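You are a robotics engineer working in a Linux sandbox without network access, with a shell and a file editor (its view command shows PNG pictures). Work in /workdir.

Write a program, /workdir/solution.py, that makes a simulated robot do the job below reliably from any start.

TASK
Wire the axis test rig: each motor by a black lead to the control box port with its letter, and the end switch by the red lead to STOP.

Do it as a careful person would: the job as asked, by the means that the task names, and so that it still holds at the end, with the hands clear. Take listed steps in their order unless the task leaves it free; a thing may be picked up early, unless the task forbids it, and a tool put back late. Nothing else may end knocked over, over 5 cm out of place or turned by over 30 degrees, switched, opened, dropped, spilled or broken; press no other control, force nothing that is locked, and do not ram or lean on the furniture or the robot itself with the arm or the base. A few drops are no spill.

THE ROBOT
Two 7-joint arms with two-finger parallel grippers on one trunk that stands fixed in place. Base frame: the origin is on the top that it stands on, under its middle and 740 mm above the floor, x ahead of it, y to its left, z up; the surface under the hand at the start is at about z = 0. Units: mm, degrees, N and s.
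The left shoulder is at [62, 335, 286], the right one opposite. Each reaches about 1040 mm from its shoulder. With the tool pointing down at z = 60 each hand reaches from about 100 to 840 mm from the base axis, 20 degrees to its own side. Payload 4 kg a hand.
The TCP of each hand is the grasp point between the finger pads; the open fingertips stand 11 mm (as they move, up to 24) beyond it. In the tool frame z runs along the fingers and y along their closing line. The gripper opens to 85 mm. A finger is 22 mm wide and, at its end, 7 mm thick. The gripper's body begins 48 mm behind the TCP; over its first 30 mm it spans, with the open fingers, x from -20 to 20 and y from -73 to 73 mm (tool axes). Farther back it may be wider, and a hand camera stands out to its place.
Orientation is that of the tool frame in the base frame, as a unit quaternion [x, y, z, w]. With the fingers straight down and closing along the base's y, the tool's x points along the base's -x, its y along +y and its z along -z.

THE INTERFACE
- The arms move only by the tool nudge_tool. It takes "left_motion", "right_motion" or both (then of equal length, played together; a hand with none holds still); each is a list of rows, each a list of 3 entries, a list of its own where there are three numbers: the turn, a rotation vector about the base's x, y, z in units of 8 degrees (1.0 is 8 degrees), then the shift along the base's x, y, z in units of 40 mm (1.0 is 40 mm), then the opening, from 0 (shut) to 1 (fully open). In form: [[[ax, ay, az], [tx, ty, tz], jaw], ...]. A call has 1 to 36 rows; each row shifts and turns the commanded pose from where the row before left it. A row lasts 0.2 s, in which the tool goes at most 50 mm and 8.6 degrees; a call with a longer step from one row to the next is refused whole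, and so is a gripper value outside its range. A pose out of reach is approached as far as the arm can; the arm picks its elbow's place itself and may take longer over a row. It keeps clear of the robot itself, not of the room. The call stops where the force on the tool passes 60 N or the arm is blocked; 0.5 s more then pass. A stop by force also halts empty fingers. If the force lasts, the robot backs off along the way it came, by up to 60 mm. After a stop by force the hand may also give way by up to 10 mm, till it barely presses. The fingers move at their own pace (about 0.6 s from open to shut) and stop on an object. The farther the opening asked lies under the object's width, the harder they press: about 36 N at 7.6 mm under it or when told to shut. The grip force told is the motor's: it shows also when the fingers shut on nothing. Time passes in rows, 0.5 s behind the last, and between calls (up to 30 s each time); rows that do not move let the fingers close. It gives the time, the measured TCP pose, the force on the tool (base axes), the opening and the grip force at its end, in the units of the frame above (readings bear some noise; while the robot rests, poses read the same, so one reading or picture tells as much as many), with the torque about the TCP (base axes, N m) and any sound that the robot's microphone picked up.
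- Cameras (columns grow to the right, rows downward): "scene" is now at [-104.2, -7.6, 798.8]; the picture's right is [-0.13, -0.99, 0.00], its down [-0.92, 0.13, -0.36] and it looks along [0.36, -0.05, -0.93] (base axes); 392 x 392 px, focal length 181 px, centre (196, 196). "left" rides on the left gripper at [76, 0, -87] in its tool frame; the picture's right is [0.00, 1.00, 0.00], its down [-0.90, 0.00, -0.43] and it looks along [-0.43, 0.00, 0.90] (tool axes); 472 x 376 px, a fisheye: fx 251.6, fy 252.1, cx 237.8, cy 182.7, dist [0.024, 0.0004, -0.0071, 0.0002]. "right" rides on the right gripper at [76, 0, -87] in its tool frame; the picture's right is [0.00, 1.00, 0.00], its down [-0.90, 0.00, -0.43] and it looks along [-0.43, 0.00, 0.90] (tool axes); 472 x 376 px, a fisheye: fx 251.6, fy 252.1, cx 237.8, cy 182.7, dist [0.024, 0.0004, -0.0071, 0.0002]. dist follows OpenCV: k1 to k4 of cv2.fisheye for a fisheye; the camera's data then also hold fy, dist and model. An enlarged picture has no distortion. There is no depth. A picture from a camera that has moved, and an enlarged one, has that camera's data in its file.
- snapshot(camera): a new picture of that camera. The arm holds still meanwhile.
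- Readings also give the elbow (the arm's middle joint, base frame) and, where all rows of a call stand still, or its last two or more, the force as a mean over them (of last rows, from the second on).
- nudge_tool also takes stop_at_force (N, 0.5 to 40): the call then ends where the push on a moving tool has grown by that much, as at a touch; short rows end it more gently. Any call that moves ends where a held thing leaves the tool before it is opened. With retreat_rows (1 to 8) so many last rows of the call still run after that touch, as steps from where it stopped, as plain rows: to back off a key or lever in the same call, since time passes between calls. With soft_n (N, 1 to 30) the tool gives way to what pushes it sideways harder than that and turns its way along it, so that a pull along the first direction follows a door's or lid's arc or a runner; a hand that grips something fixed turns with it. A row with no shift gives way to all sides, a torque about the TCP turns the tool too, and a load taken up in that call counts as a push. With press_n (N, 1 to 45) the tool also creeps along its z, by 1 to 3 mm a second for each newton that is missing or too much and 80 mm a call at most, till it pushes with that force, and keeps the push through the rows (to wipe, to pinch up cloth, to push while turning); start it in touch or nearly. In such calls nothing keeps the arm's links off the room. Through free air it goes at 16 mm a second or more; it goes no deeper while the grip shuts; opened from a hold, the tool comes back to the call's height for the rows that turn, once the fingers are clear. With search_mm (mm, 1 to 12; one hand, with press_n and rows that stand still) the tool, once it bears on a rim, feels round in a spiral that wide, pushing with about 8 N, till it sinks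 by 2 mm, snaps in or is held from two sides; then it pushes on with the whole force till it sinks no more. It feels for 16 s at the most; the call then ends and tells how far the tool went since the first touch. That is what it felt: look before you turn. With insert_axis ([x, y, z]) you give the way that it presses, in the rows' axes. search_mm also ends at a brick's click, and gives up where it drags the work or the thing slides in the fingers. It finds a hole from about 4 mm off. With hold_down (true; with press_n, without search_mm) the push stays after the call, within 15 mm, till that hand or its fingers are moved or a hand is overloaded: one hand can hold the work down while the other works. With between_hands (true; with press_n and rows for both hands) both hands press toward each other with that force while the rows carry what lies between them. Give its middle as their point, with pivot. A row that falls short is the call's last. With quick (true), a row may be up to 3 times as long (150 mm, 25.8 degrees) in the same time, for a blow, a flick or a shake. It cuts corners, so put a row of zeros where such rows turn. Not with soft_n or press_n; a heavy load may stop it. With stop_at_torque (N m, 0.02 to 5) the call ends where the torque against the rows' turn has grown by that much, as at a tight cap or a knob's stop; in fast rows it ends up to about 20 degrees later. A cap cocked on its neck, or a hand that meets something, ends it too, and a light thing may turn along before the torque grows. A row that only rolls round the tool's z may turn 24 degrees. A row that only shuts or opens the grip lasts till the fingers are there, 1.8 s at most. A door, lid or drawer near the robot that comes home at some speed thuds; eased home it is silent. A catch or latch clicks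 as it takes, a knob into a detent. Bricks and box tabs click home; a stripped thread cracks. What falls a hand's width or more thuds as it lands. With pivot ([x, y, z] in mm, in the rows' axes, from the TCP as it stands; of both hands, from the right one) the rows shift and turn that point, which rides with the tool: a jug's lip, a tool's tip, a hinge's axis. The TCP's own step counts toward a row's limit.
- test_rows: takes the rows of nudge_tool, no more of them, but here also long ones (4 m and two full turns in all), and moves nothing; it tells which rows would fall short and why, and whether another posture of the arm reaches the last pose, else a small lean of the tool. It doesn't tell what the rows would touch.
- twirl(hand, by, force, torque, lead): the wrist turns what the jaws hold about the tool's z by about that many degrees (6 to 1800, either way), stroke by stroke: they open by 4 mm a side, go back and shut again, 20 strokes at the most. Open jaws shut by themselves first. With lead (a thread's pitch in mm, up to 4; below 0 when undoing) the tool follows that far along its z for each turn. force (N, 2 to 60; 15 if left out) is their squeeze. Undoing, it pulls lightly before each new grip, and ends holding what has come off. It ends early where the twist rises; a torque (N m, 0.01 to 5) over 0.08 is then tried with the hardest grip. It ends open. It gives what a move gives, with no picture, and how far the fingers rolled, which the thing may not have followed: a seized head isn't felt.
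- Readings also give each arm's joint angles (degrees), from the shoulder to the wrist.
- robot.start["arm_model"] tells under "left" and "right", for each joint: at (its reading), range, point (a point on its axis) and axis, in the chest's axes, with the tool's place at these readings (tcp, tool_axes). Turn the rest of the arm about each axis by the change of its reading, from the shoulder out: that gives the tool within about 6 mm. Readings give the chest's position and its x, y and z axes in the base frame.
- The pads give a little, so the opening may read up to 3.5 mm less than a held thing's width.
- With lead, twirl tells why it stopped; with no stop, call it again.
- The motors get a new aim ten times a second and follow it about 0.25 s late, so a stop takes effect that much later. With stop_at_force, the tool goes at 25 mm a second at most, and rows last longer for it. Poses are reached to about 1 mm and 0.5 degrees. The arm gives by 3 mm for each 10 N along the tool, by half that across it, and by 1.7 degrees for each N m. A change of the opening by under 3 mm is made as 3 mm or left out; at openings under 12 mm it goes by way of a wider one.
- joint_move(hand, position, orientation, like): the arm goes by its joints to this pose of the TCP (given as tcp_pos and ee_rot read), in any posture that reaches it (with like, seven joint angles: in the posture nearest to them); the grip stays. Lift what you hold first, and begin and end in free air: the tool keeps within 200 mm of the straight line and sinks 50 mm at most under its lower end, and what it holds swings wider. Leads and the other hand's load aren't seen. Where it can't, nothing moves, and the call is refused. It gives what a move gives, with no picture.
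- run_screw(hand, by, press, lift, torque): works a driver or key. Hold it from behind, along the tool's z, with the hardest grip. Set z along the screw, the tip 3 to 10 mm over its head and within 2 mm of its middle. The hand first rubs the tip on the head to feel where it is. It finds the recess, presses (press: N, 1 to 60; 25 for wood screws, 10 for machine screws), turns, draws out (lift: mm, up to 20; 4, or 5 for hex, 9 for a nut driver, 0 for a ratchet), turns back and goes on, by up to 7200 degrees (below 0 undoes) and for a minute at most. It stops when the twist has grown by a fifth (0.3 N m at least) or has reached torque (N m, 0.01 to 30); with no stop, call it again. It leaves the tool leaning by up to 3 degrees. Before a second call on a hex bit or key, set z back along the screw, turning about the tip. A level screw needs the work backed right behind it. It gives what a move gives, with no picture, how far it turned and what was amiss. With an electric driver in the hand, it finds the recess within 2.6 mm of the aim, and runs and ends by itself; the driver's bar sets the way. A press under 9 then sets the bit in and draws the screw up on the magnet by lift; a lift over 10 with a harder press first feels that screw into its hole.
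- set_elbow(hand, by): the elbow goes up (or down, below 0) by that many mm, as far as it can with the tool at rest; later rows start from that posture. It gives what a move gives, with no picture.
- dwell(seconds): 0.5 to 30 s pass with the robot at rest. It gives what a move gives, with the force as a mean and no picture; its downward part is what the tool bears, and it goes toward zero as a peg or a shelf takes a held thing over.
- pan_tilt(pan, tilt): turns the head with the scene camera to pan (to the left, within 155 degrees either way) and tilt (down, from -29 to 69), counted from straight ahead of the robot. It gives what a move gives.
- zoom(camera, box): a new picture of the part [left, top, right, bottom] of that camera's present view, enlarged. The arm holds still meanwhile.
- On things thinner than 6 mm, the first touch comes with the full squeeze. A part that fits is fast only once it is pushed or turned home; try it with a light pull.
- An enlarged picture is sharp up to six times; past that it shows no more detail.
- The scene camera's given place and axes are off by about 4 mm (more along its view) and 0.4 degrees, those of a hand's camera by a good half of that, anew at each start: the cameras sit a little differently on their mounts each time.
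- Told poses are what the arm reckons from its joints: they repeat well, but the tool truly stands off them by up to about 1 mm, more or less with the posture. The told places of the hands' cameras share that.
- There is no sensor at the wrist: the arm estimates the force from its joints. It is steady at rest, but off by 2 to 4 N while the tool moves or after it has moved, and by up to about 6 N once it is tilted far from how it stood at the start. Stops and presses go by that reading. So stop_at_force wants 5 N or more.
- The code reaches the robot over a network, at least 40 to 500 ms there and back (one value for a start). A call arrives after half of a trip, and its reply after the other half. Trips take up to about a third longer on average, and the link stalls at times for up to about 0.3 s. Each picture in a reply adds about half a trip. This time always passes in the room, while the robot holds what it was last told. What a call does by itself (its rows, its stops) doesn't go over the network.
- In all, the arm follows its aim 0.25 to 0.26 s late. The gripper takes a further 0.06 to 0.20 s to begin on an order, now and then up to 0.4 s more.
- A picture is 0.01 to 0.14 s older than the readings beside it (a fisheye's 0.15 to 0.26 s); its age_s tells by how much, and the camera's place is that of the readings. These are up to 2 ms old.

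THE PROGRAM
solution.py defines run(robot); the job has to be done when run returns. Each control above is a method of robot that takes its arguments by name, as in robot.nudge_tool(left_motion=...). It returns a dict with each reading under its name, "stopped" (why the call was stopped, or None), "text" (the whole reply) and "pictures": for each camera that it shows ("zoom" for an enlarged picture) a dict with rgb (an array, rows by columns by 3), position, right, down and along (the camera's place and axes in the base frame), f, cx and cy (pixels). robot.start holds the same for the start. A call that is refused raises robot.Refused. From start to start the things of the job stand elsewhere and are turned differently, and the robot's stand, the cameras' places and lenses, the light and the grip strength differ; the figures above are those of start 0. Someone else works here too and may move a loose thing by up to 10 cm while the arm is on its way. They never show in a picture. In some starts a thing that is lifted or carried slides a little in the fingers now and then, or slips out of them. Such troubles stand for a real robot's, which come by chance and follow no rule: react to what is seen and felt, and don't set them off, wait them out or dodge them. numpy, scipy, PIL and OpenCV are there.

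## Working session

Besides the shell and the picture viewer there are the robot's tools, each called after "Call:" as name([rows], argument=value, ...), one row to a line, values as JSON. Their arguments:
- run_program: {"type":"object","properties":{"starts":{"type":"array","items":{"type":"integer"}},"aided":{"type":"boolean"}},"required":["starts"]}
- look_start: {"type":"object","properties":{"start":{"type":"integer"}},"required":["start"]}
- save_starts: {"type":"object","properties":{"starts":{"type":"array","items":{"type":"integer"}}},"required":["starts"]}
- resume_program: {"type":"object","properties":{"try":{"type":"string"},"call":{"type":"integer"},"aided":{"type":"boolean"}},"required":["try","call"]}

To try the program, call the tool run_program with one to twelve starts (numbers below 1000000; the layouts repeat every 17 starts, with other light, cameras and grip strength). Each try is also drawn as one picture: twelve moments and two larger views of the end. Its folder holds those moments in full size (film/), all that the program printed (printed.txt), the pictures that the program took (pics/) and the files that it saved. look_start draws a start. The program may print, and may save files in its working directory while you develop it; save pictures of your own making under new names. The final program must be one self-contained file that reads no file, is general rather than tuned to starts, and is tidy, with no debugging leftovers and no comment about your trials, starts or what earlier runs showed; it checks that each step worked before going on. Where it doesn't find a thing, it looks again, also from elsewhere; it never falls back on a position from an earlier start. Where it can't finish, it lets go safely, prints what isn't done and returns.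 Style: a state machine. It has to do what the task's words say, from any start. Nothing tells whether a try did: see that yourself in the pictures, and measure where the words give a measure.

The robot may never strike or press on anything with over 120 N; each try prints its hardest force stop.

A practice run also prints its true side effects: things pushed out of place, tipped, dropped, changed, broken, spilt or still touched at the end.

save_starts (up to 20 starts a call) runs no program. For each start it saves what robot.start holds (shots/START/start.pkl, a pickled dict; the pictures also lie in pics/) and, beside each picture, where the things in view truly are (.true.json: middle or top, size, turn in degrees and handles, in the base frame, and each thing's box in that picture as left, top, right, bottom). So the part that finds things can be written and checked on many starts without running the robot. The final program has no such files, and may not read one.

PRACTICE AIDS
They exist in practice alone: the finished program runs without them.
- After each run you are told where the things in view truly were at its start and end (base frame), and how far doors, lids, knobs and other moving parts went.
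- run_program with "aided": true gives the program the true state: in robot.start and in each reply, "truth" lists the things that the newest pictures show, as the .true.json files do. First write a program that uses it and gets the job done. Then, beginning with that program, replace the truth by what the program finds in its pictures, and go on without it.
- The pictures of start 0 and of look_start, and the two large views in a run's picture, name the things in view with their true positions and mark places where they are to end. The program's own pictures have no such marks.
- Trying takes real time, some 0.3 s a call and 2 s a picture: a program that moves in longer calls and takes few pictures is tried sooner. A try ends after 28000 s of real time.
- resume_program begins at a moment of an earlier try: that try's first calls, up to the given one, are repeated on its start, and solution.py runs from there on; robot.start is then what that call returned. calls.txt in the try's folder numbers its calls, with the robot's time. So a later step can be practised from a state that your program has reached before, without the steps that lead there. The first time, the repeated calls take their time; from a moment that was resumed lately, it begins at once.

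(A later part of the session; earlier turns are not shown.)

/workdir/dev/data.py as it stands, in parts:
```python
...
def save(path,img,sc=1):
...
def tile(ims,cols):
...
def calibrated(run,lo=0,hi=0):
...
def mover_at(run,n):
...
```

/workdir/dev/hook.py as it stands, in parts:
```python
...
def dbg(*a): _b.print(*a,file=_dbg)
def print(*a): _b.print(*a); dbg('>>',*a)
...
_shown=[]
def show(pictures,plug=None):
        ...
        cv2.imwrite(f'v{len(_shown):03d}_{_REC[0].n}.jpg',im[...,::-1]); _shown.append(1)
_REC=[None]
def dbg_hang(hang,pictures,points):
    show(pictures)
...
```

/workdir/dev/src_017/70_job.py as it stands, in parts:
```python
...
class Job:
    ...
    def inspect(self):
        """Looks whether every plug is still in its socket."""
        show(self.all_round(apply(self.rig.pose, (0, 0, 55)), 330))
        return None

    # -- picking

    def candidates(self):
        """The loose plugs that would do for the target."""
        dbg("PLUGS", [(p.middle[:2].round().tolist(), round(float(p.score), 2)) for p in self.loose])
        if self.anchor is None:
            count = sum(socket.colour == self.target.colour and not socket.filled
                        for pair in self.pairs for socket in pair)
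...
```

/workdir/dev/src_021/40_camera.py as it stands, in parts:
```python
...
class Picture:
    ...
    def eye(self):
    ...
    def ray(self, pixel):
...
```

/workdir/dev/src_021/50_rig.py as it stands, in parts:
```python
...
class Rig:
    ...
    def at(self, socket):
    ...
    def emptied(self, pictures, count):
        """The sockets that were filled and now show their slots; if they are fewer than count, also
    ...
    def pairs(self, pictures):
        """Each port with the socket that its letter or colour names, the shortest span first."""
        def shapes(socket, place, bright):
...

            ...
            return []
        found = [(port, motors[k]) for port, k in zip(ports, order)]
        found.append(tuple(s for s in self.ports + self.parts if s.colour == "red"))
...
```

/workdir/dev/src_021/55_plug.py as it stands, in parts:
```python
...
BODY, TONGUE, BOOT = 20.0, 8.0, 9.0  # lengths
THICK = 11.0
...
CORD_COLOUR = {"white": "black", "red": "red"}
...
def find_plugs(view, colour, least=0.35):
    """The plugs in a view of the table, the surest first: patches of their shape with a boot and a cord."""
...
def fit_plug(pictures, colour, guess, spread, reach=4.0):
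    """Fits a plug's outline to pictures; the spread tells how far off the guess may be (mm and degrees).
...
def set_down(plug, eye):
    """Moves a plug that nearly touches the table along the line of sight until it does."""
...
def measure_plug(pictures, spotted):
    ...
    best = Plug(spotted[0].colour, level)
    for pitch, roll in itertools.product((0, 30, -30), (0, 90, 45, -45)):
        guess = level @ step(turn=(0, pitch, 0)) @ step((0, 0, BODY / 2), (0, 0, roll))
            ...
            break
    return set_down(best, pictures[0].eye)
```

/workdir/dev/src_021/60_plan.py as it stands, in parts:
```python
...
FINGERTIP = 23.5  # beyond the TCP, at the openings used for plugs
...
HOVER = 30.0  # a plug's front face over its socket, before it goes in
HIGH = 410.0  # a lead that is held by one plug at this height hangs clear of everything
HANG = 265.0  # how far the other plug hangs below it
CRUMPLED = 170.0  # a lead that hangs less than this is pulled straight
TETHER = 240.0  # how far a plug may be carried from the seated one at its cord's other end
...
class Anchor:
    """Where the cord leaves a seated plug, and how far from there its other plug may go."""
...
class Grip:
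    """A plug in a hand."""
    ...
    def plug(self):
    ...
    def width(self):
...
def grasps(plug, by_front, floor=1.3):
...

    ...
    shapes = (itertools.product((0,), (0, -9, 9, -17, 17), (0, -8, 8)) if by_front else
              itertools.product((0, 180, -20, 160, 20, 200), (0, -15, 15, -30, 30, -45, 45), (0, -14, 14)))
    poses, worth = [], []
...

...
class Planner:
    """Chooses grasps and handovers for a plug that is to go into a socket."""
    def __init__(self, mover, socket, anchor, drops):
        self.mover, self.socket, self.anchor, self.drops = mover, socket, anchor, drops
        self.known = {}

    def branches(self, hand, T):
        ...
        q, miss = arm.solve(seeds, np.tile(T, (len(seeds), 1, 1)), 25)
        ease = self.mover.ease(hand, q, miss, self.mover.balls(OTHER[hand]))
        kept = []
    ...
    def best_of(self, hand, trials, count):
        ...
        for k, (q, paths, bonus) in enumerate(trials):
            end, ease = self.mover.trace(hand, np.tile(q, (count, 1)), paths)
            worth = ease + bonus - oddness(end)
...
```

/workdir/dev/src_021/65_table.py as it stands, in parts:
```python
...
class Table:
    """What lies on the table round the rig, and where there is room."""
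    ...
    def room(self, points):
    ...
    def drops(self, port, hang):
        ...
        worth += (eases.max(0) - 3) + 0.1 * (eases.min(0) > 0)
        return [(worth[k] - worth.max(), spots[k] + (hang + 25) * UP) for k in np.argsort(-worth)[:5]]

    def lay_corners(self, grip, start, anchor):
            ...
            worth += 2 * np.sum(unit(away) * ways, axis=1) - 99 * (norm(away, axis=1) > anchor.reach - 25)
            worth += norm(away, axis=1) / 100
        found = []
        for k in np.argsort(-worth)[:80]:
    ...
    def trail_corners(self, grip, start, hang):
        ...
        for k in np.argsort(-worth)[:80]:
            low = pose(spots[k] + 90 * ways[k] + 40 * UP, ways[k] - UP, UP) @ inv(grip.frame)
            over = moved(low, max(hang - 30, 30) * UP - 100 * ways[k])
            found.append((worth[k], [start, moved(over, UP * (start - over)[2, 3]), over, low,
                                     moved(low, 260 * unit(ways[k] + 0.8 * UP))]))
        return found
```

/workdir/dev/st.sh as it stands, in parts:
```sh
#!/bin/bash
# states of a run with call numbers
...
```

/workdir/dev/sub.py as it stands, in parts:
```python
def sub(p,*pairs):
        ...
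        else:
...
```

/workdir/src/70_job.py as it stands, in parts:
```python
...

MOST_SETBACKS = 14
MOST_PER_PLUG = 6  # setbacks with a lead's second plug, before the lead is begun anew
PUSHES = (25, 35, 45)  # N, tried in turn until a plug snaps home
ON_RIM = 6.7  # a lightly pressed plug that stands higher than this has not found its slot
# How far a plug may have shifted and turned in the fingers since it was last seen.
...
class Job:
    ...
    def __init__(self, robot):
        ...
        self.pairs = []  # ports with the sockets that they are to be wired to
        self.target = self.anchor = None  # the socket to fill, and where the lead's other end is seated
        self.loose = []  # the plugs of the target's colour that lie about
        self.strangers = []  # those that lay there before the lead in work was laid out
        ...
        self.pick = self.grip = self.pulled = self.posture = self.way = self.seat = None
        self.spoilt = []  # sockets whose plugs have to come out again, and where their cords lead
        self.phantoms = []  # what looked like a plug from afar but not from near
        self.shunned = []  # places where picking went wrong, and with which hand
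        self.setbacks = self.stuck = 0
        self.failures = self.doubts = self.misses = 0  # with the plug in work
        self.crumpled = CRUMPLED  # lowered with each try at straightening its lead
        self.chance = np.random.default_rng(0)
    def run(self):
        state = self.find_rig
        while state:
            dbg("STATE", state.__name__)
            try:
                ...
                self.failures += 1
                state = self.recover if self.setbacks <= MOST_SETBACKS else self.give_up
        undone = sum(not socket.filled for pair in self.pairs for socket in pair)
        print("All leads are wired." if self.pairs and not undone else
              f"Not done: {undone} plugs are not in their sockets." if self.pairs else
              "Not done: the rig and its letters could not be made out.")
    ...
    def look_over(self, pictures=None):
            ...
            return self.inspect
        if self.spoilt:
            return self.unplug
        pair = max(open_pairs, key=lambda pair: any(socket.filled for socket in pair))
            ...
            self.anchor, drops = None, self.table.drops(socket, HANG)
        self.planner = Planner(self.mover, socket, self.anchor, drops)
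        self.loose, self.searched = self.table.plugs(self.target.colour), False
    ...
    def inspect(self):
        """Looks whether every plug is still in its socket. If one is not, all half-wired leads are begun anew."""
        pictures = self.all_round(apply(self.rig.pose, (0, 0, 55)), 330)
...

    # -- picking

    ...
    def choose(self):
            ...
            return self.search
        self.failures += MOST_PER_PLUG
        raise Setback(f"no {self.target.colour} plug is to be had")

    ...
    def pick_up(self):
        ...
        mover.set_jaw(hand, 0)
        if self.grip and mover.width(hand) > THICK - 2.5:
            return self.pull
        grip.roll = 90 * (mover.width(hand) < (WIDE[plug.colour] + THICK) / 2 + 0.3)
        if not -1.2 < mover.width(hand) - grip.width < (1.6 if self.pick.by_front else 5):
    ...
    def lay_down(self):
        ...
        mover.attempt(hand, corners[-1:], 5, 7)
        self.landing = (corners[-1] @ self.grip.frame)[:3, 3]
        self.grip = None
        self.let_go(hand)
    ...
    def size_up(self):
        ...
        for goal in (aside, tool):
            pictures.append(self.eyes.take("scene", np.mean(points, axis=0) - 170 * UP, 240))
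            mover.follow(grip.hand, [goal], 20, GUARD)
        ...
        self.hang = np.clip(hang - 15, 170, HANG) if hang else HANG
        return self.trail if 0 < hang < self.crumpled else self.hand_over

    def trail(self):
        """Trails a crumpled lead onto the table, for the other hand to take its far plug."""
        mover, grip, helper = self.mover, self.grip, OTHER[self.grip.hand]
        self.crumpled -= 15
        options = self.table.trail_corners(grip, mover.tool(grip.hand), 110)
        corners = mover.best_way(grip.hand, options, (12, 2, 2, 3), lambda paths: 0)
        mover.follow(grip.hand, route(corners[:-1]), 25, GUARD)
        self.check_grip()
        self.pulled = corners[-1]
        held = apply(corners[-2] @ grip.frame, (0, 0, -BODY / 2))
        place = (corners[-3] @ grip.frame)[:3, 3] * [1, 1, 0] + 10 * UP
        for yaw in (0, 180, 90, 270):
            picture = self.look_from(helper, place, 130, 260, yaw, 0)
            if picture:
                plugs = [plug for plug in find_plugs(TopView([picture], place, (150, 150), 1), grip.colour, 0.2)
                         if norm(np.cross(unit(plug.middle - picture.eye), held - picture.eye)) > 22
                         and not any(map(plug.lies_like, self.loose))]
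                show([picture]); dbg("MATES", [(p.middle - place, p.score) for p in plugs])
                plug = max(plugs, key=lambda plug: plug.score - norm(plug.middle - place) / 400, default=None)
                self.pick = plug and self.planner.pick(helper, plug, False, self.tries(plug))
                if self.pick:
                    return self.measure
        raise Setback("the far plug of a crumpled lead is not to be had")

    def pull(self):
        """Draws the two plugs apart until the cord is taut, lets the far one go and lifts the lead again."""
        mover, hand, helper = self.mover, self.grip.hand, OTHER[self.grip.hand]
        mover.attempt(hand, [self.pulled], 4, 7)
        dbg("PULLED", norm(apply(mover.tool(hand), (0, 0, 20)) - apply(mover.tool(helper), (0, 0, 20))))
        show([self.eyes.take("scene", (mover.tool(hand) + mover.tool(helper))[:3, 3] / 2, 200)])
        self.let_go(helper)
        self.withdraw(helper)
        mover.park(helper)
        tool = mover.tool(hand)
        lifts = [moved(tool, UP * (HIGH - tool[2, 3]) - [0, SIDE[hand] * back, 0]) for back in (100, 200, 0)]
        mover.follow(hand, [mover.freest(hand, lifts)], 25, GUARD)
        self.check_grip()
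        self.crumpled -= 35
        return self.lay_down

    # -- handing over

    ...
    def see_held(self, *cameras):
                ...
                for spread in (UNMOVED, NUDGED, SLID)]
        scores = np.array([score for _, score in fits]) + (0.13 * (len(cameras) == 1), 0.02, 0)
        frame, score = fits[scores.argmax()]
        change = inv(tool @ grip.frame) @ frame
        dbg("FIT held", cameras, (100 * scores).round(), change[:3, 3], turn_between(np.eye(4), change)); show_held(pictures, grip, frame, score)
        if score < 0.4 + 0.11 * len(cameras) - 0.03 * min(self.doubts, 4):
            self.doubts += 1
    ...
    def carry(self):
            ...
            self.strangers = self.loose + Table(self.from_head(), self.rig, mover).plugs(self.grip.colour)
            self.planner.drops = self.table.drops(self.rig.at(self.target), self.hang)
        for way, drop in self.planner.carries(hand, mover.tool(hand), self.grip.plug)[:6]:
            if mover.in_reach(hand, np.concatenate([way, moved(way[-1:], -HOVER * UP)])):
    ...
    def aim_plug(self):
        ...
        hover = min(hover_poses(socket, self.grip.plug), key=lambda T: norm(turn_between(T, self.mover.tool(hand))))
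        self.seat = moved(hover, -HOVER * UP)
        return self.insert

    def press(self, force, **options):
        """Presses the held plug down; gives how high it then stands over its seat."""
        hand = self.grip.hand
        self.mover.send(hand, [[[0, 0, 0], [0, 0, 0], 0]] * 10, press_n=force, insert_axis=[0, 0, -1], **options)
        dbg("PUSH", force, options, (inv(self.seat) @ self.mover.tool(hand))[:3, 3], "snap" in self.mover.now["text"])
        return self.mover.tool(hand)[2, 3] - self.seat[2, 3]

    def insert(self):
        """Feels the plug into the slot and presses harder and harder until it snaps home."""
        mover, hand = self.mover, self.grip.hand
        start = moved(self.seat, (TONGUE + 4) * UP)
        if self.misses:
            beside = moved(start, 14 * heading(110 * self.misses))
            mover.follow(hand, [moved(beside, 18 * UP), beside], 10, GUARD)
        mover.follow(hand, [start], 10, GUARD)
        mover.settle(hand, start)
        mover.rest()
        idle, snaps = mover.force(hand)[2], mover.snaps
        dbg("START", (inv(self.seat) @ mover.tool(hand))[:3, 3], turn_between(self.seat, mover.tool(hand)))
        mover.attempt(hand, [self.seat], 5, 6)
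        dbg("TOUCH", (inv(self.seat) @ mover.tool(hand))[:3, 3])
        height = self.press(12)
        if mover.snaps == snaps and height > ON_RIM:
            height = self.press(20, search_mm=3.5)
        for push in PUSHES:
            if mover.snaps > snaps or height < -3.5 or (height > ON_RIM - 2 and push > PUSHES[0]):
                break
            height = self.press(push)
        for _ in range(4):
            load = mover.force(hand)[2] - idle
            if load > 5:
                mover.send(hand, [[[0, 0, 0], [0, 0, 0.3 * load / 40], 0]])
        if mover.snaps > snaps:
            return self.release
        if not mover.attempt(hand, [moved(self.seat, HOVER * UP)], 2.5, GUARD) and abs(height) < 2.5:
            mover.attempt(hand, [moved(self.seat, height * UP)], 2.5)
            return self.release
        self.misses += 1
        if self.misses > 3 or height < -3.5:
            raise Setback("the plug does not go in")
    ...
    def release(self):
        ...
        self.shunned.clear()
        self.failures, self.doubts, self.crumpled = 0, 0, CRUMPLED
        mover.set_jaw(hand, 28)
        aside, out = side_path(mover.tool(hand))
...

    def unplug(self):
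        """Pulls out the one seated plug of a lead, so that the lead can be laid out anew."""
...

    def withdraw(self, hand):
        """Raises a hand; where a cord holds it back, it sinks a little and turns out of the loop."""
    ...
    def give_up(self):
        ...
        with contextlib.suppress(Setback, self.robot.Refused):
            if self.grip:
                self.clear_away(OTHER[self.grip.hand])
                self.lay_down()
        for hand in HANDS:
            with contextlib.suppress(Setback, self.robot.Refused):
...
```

```bash
cd /workdir; cat > dev/e28.py <<'E'
exec(open('dev/sub.py').read())
sub('60_plan.py',
("CRUMPLED = 170.0","CRUMPLED = 190.0"),
("(0, -15, 15, -30, 30, -45, 45), (0, -14, 14)))","(0, -15, 15, -30, 30, -45, 45), (0, -14, 14, -28, 28)))"),
("""        self.known = {}
""","""        self.parked = {hand: mover.balls(hand) for hand in HANDS}
        self.known = {}
"""),
("ease = self.mover.ease(hand, q, miss, self.mover.balls(OTHER[hand]))","ease = self.mover.ease(hand, q, miss, self.parked[OTHER[hand]])"),
("end, ease = self.mover.trace(hand, np.tile(q, (count, 1)), paths)","end, ease = self.mover.trace(hand, np.tile(q, (count, 1)), paths, self.parked[OTHER[hand]])"),
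)
sub('55_plug.py',
(("    for pitch, roll in itertools.product((0, 30, -30), (0, 90, 45, -45)):","    return set_down(best"),
"""    for yaw, pitch, roll in itertools.product((0, 180, 90, 270), (0, 30, -30), (0, 90, 45, -45)):
        if best.score > (0.6 if yaw else 0.85):
            break
        guess = level @ step(turn=(yaw, 0, 0)) @ step(turn=(0, pitch, 0)) @ step((0, 0, BODY / 2), (0, 0, roll))
        fit = fit_plug(pictures, best.colour, guess, (5, 5, 5, 20, 20, 20))
        fit.score -= 0.2 * (yaw > 0)
        best = max(best, fit, key=lambda plug: plug.score)
"""))
sub('50_rig.py',
('"""Each port with the socket that its letter or colour names, the shortest span first."""','"""Each port with the socket that its letter or colour names: the motors by their span, then the switch."""'),
(("        found = [(port, motors[k]) for port, k in zip(ports, order)]",None),
"""        found = sorted(zip(ports, (motors[k] for k in order)), key=lambda pair: norm(pair[0].spot - pair[1].spot))
        return found + [tuple(s for s in self.ports + self.parts if s.colour == "red")]
"""))
sub('65_table.py',
("for k in np.argsort(-worth)[:5]]","for k in np.argsort(-worth)[:8]]"),
("            worth += norm(away, axis=1) / 100\n","            worth += norm(away, axis=1) / 100 + np.minimum(box_distance(*self.rig.body, spots), 130) / 60\n"),
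("moved(low, 260 * unit(ways[k] + 0.8 * UP))]))\n        return found\n",
'''moved(low, 290 * unit(ways[k] + 0.7 * UP))]))
        return found

    def pinches(self, picture, place, grip):
        """Tool poses that would pinch the trailed lead, and their worth: best are its far plug and far strands."""
        view = TopView([picture], place * [1, 1, 0] + 4 * UP, (150, 150), 1)
        cord = CORD_COLOUR[grip.colour]
        marks = view.marks[cord] * view.seen
        dy, dx = np.gradient(cv2.GaussianBlur(marks, (0, 0), 1))
        xx, xy, yy = (cv2.GaussianBlur(part, (0, 0), 4) for part in (dx * dx, dx * dy, dy * dy))
        across, single = np.degrees(np.arctan2(2 * xy, xx - yy)) / 2, np.hypot(2 * xy, xx - yy) / (xx + yy + 1e-3)
        found = [(view.points[cell], heading(across[cell] + 90), 0.5 * single[cell])
                 for cell in peaks(cv2.GaussianBlur(marks, (0, 0), 1.5) * (1 + 0.1 * single), 9, 0.55)]
        found += [(plug.middle, plug.pose[:3, 2], 1.5 * plug.score) for plug in find_plugs(view, grip.colour)]
        before = cv2.dilate(np.maximum(self.view.marks[cord], self.view.marks[grip.colour]), disc(7))
        holder = np.r_[self.mover.balls(grip.hand)[0], (self.mover.tool(grip.hand) @ grip.frame)[None, :3, 3]]
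        options = []
        for point, along, worth in found:
            hidden = norm(np.cross(unit(point - picture.eye), holder - picture.eye), axis=1) < np.r_[RADII + 5, 28]
            if not hidden.any() and box_distance(*self.rig.body, point) > 20:
                worth += norm((point - holder[-1])[:2]) / 100 - 3 * self.view.at(before, point[None])[0]
                options += [(worth, pose(point * [1, 1, 0] + FINGERTIP * UP, -UP, way)) for way in (along, -along)]
        return sorted(options, key=lambda option: -option[0])[:40]
'''))
sub('70_job.py',
(("MOST_SETBACKS = 14","ON_RIM ="),
"""MOST_SETBACKS = 24
MOST_ROUNDS = 13  # how often the work on one plug may be begun
MOST_MISSES = 5  # pushes at a socket, before the plug is laid down and taken anew
PUSHES = (18, 25, 32, 39, 45)  # N, tried in turn until a plug snaps home
"""),
("""        self.target = self.anchor = None  # the socket to fill, and where the lead's other end is seated
""","""        self.pair = ()  # the two in work
        self.target = self.anchor = None  # the socket to fill, and where the lead's other end is seated
"""),
("        self.spoilt = []  # sockets whose plugs have to come out again, and where their cords lead\n",""),
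("        self.failures = self.doubts = self.misses = 0  # with the plug in work\n","        self.rounds = self.failures = self.doubts = self.misses = self.sweeps = self.pulls = 0  # with the plug in work\n"),
("        while state:\n","        while state and self.setbacks <= MOST_SETBACKS and self.rounds <= MOST_ROUNDS:\n"),
("                state = self.recover if self.setbacks <= MOST_SETBACKS else self.give_up\n","""                state = self.recover
        if state:
            self.give_up()
"""),
(("        if self.spoilt:\n","        self.planner = Planner("),
"""        if sum(socket.filled for socket in self.pair) != 1:
            self.pair = max(open_pairs, key=lambda pair: any(socket.filled for socket in pair))
            self.landing = self.rig.at(min(self.pair, key=lambda socket: socket.filled))[:3, 3]
        self.target, other = sorted(self.pair, key=lambda socket: socket.filled)
        self.rounds += 1
        socket = self.rig.at(self.target)
        if other.filled:
            reach = max(min(TETHER, self.hang + 45) - 8 * self.failures, norm(self.target.spot - other.spot) + 20, 190)
            self.anchor, drops = Anchor(apply(self.rig.at(other), (BODY + BOOT + 10) * UP), reach), [(0, None)]
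        else:
            self.anchor, drops = None, self.table.drops(socket, HANG)
"""),
(('        """Looks whether every plug is still in its socket.',"    # -- picking"),
'''        """Looks whether every plug is still in its socket."""
        pictures = self.all_round(apply(self.rig.pose, (0, 0, 55)), 330)
        show(pictures)
        emptied, self.mover.pops = self.rig.emptied(pictures, self.mover.pops), 0
        for socket in emptied:
            socket.filled = False
        if emptied:
            raise Setback("a plug has come out of its socket")
        return None if all(socket.filled for pair in self.pairs for socket in pair) else self.look_over

'''),
("        self.failures += MOST_PER_PLUG\n","        self.rounds += 2\n"),
("""        if self.grip and mover.width(hand) > THICK - 2.5:
            return self.pull
""",""),
("        self.landing = (corners[-1] @ self.grip.frame)[:3, 3]\n","        self.landing = (corners[-1] @ self.grip.frame)[:3, 3]\n"),
("np.mean(points, axis=0) - 170 * UP, 240))","np.mean(points, axis=0) - 140 * UP, 270))"),
("        return self.trail if 0 < hang < self.crumpled else self.hand_over\n","        return self.trail if (hang or 150) < self.crumpled else self.hand_over\n"),
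(("    def trail(self):","    # -- handing over"),
'''    def trail(self):
        """Trails a crumpled lead onto the table, where the other hand can pinch it."""
        mover, grip = self.mover, self.grip
        self.crumpled -= 25
        options = self.table.trail_corners(grip, mover.tool(grip.hand), 110)
        corners = mover.best_way(grip.hand, options, (12, 2, 2, 3), lambda paths: 0)
        mover.follow(grip.hand, route(corners[:-1]), 25, GUARD)
        self.check_grip()
        self.landing, self.pulled, self.pulls = (corners[-3] @ grip.frame)[:3, 3] * [1, 1, 0], corners[-1], 0
        return self.pinch

    def pinch(self):
        """Takes hold of the trailed lead, as near to its far end as there is room."""
        mover, helper = self.mover, OTHER[self.grip.hand]
        self.pulls += 1
        for yaw in np.roll((0, 180, 90, 270), 1 - self.pulls):
            picture = self.look_from(helper, self.landing, 150, 260, yaw, 0)
            options = self.table.pinches(picture, self.landing, self.grip) if picture else []
            if picture: show_pinches(picture, options)
            if options:
                break
        else:
            raise Setback("the trailed lead is not to be seen")
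        paths = np.array([[moved(T, 70 * UP), moved(T, 35 * UP), T] for _, T in options])
        mover.set_jaw(helper, 32)
        k = mover.go_to_one(helper, paths, 3 * np.array([worth for worth, _ in options]))
        mover.follow(helper, [moved(paths[k, -1], 20 * UP)], 10, GUARD)
        mover.attempt(helper, [moved(paths[k, -1], -2 * UP)], 2.5, 5)
        mover.set_jaw(helper, 0)
        dbg("PINCH", k, options[k][0], mover.tool(helper)[:3, 3], mover.width(helper))
        return self.pull

    def pull(self):
        """Draws the cord taut. Once the whole of it has been, lifts the lead to lay it down anew."""
        mover, hand, helper = self.mover, self.grip.hand, OTHER[self.grip.hand]
        taut = 0
        if mover.width(helper) > 1.2:
            mover.attempt(hand, [self.pulled], 4, 7)
            self.landing = mover.tool(helper)[:3, 3] * [1, 1, 0]
            cord = (mover.tool(hand) @ self.grip.frame)[:3, 3] - self.landing
            taut = norm(cord) if mover.now["stopped"] else np.inf
            dbg("PULLED", norm(cord), taut)
            show([self.eyes.take("scene", (mover.tool(hand) + mover.tool(helper))[:3, 3] / 2, 200)])
            mover.attempt(hand, [moved(mover.tool(hand), -25 * unit(cord))], 10)
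        self.let_go(helper)
        self.withdraw(helper)
        self.check_grip()
        if taut < 290 and self.pulls < 4:
            return self.pinch
        mover.park(helper)
        tool = mover.tool(hand)
        lifts = [moved(tool, UP * (HIGH - tool[2, 3]) - [0, SIDE[hand] * back, 0]) for back in (100, 200, 0)]
        mover.follow(hand, [mover.freest(hand, lifts)], 25, GUARD)
        self.check_grip()
        return self.lay_down

'''),
(("        scores = np.array([score for _, score in fits])","        change = inv(tool"),
"""        scores = np.array([score for _, score in fits]) + (0, 0.02, 0)
        if len(cameras) == 1:
            scores += np.r_[0.13, -0.15 * (scores[1:] < 0.63)]
        frame, score = fits[scores.argmax()][0], scores.max()
"""),
("        if score < 0.4 + 0.11 * len(cameras) - 0.03 * min(self.doubts, 4):","        if score < 0.38 + 0.12 * len(cameras) - 0.03 * min(self.doubts, 4):"),
("            self.planner.drops = self.table.drops(self.rig.at(self.target), self.hang)\n",
 "            self.planner.drops = self.table.drops(self.rig.at(self.target), self.hang) + [\n                (worth - 0.6, drop) for worth, drop in self.planner.drops]\n"),
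("self.grip.plug)[:6]:","self.grip.plug)[:10]:"),
("                self.misses = 0\n","                self.misses = self.sweeps = 0\n"),
(("        self.seat = moved(hover, -HOVER * UP)\n","        for _ in range(4):\n            load"),
'''        self.seat = moved(hover, -HOVER * UP)
        return self.sweep if pixel is None and self.sweeps < 2 + 2 * self.misses else self.insert

    def sweep(self):
        """Wipes the plug's tip across the socket, to push aside a cord that lies on it."""
        mover, hand = self.mover, self.grip.hand
        way = 21 * self.seat[:3, :3] @ heading((0, 180, 90, 270)[self.sweeps % 4] + 45 * (self.sweeps // 4))
        self.sweeps += 1
        low = moved(self.seat, (TONGUE + 1.5) * UP)
        mover.follow(hand, [moved(low, 20 * UP - way)], 10, GUARD)
        mover.attempt(hand, [moved(low, -way), moved(low, way)], 4, 5)
        mover.follow(hand, [moved(mover.tool(hand), 20 * UP), moved(self.seat, HOVER * UP)], 10, GUARD)
        return self.aim_plug

    def press(self, force, shift=np.zeros(3), **options):
        """Presses the held plug down, with a shift sideways; gives how high it then stands over its seat."""
        hand = self.grip.hand
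        rows = [[[0, 0, 0], (shift * [1, 1, 0] / 40 / 4).tolist(), 0]] * 4 + [[[0, 0, 0], [0, 0, 0], 0]] * 6
        self.mover.send(hand, rows, press_n=force, insert_axis=[0, 0, -1], **options)
        dbg("PUSH", force, options, (inv(self.seat) @ self.mover.tool(hand))[:3, 3], "snap" in self.mover.now["text"])
        return self.mover.tool(hand)[2, 3] - self.seat[2, 3]

    def insert(self):
        """Feels the plug into the slot and presses harder and harder until it snaps home.

        Under the push the arm also gives sideways, which would cock the plug; that is steered out."""
        mover, hand = self.mover, self.grip.hand
        start = moved(self.seat, (TONGUE + 4) * UP)
        mover.follow(hand, [start], 10, GUARD)
        mover.settle(hand, start)
        mover.rest()
        idle, snaps = mover.force(hand), mover.snaps
        dbg("START", (inv(self.seat) @ mover.tool(hand))[:3, 3], turn_between(self.seat, mover.tool(hand)))
        mover.attempt(hand, [self.seat], 5, 6)
        dbg("TOUCH", (inv(self.seat) @ mover.tool(hand))[:3, 3])
        foot = mover.tool(hand)
        height = self.press(12)
        if mover.snaps == snaps and height > ON_RIM:
            height = self.press(18, search_mm=3.5)
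            foot = mover.tool(hand)
        for push in PUSHES:
            if mover.snaps > snaps or height < -3.5 or (push > 25 and height > min(ON_RIM - 2 + self.misses, ON_RIM)):
                break
            height = self.press(push, np.clip((foot - mover.tool(hand))[:3, 3] + GIVE * (mover.force(hand) - idle), -1.5, 1.5))
'''),
("            load = mover.force(hand)[2] - idle\n","            load = (mover.force(hand) - idle)[2]\n"),
("[0, 0, 0.3 * load / 40]","[0, 0, 2 * GIVE * load / 40]"),
("ON_RIM = 6.7","GIVE = 0.15  # mm that the arm yields to each newton across the tool; along it, twice that\nON_RIM = 6.7"),
("        if self.misses > 3 or height < -3.5:","        if self.misses >= MOST_MISSES or height < -3.5:"),
("        self.failures, self.doubts, self.crumpled = 0, 0, CRUMPLED\n","        self.rounds, self.failures, self.doubts, self.crumpled = 0, 0, 0, CRUMPLED\n"),
(("    def unplug(self):","    def withdraw("),""),
("""            if self.grip:
                self.clear_away(OTHER[self.grip.hand])
                self.lay_down()
""","""            if self.recover() == self.lay_down:
                self.lay_down()
"""),
)
E
python dev/e28.py && cat >> dev/hook.py <<'E'
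def show_pinches(p,options):
    im=np.clip(p.rgb,0,255).astype(np.uint8).copy()
    for k,(w,T) in enumerate(options[:40:2]):
        a=p.project(apply(T,[[0,-9,FINGERTIP-3],[0,9,FINGERTIP-3]])).round().astype(int)
        cv2.line(im,tuple(a[0].tolist()),tuple(a[1].tolist()),(0,255,0) if k==0 else (255,255,0) if k<4 else (0,120,255),2)
    im=cv2.resize(im,(280,280),interpolation=cv2.INTER_AREA)
    cv2.putText(im,f'{_REC[0].n} {p.camera[0]}',(2,14),0,.5,(255,255,0),1)
    cv2.imwrite(f'v{len(_shown):03d}_{_REC[0].n}.jpg',im[...,::-1]); _shown.append(1)
E
python - <<'E'
s=open('/workdir/dev/hook.py').read()
i=s.index('def show_pinches'); f=s[i:]; s=s[:i]
s=s.replace('_REC=[None]\n',f+'_REC=[None]\n'); open('/workdir/dev/hook.py','w').write(s)
E
dev/build.sh; python -m pyflakes solution.py 2>/dev/null | head; grep -n "side_path\|rear_grip\|MOST_PER\|spoilt" src/*.py | cut -c1-120
```

```text
src/60_plan.py:60:def rear_grip(hand, colour, frame, roll):
src/60_plan.py:100:def side_path(seat):
src/70_job.py:435:        self.grip = rear_grip(taker, grip.colour, inv(take) @ held, grip.roll)
src/70_job.py:541:        aside, out = side_path(mover.tool(hand))
```

```bash
cd /workdir; dev/st.sh 021_start7 | tr ' ' '\n' | grep -n -B8 -A3 trail | tr '\n' ' ' | cut -c1-700; cat > dev/t_pinch.py <<'E'
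exec(open('/workdir/dev/data.py').read())
ims=[]
for run,colour,ns in (('021_start0','red',(564,633)),('021_start7','white',(int(sys.argv[1]),)),):
    start,pics,fixes,rig,ok=calibrated(run,0 if run[-1]=='7' else 520,max(ns)+2)
    for n in ns:
        p=[q for q in pics if q.n<=n and q.camera!='scene'][-1]
        sc=[q for q in pics if q.n<n-20 and q.camera=='scene' and np.ptp(q.box[::2])>120][-7:]
        m,_=mover_at(run,n); m.things=[rig.body]
        tab=Table(sc,rig,m)
        hand=OTHER[p.camera]
        grip=Grip(hand,colour,inv(pose((0,0,-3),(-1,0,0),(0,0,1))@step((8,0,-19.5))),0,None)
        d=p.ray(p.middle*0+np.array(p.rgb.shape[1::-1])/2); place=p.eye-d*p.eye[2]/d[2]
        t=time.time(); o=tab.pinches(p,place,grip)
        paths=np.array([[moved(T,70*UP),moved(T,35*UP),T] for _,T in o])
        w=m.postures(p.camera,paths)[2]
        print(run,n,[q.n for q in sc],len(o),time.time()-t,[(round(float(a),1),round(float(b),1)) for (a,_),b in zip(o,w)][:16])
        im=np.clip(p.rgb,0,255).astype(np.uint8).copy()
        for k,(ww,T) in list(enumerate(o))[::-2]:
            a=p.project(apply(T,[[0,-9,FINGERTIP-3],[0,9,FINGERTIP-3]])).round().astype(int)
            cv2.line(im,tuple(a[0].tolist()),tuple(a[1].tolist()),(0,255,0) if k<2 else (255,255,0) if k<8 else (0,120,255),1)
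        ims.append(im)
save('dev/a.png',tile(ims,3))
E
```

```text
1-:find_rig 2-50:sv 3-58:me 4-66:pu 5-76:pr 6-78:size_up 7:85:trail 8-91:me 9-99:pu 10-108:pull -- 139-882:aim 140-885:in 141-891:rel 142-895:sv 143-906:me 144-914:pu 145-924:pr 146-926:size_up 147:933:trail 148-939:me 149-947:pu 150-956:pull 
```

```bash
cd /workdir; timeout 280 python dev/t_pinch.py 91
```

```text
021_start0 564 [] 14 0.4753899574279785 [(1.7, -1.0), (1.7, -1.0), (1.5, -1.0), (1.5, -1.0), (1.3, -1.0), (1.3, 1.9), (1.2, -1.0), (1.2, -1.0), (1.2, -1.0), (1.2, -1.0), (0.8, -1.0), (0.8, -1.0), (0.7, -1.0), (0.7, -1.0)]
021_start0 633 [554, 557] 22 0.4762430191040039 [(1.7, 2.1), (1.7, -1.0), (1.5, -1.0), (1.5, -1.0), (1.3, -1.0), (1.3, -1.0), (1.3, -1.0), (1.3, -1.0), (1.3, -1.0), (1.3, -1.0), (1.3, -1.0), (1.3, 2.4), (1.1, -1.0), (1.1, -1.0), (1.0, -1.0), (1.0, -1.0)]
021_start7 91 [5, 6, 7, 52, 53, 54] 28 0.5082376003265381 [(2.5, 2.3), (2.5, 2.3), (2.0, -1.0), (2.0, -1.0), (1.8, -1.0), (1.8, -1.0), (1.8, -1.0), (1.8, -1.0), (1.7, 2.5), (1.7, 2.5), (1.6, 2.5), (1.6, 2.4), (1.6, 2.2), (1.6, 2.2), (1.6, -1.0), (1.6, -1.0)]
numpy/_core/fromnumeric.py:3860: RuntimeWarning: Mean of empty slice.
  return _methods._mean(a, axis=axis, dtype=dtype,
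numpy/_core/_methods.py:136: RuntimeWarning: invalid value encountered in divide
  ret = um.true_divide(
```

View /workdir/dev/a.png

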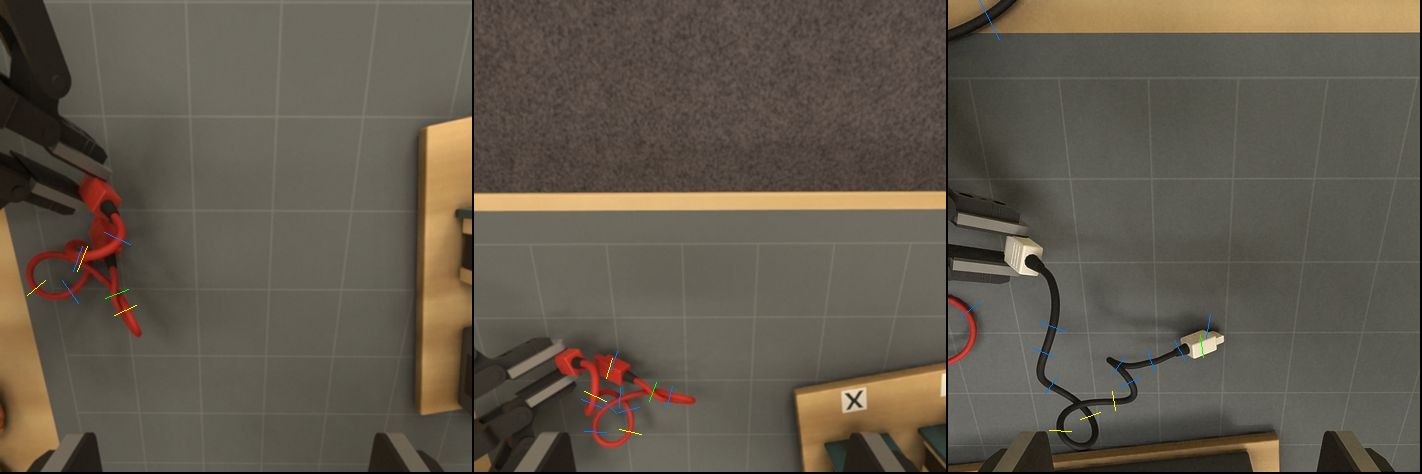

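```bash
cd /workdir; cat > dev/e29.py <<'E'
exec(open('dev/sub.py').read())
sub('65_table.py',
(("                options += [(worth, pose(point",None),
'''                options.append((worth, pose(point * [1, 1, 0], -UP, along)))
        return [(worth - abs(turn) / 100 - abs(lean) / 50,
                 T @ step(turn=(0, 0, turn + flip)) @ step(turn=(0, lean, 0)) @ step((0, 0, -FINGERTIP - abs(lean) / 7)))
                for worth, T in sorted(options, key=lambda option: -option[0])[:12]
                for turn, flip, lean in itertools.product((0, -35, 35), (0, 180), (0, -18, 18))]
'''),
("low = pose(spots[k] + 90 * ways[k] + 40 * UP, ways[k] - UP, UP) @ inv(grip.frame)","low = pose(spots[k] + 90 * ways[k] + 45 * UP, ways[k] - 1.3 * UP, UP) @ inv(grip.frame)"))
E
python dev/e29.py; sed -i 's/\[(round(float(a),1),round(float(b),1)) for (a,_),b in zip(o,w)\]\[:16\]/[(round(float(o[k][0]),1),int((w[k:k+18]>0).sum())) for k in range(0,len(o),18)]/' dev/t_pinch.py; sed -i 's/enumerate(options\[:40:2\])/enumerate(options[::18])/' dev/hook.py; timeout 280 python dev/t_pinch.py 91 2>&1 | grep start; dev/build.sh; cp -r src dev/src_028
```

```text
021_start0 564 [] 126 0.5484740734100342 [(1.7, 6), (1.5, 1), (1.3, 9), (1.2, 3), (1.2, 2), (0.8, 1), (0.7, 1)]
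021_start0 633 [554, 557] 198 0.6544606685638428 [(1.7, 10), (1.5, 2), (1.3, 5), (1.3, 0), (1.3, 3), (1.3, 11), (1.1, 4), (1.0, 1), (1.0, 0), (0.7, 6), (0.7, 3)]
021_start7 91 [5, 6, 7, 52, 53, 54] 216 0.7391397953033447 [(2.5, 18), (2.0, 3), (1.8, 3), (1.8, 1), (1.7, 18), (1.6, 11), (1.6, 17), (1.6, 4), (1.5, 18), (1.5, 11), (1.4, 16), (1.3, 9)]
```

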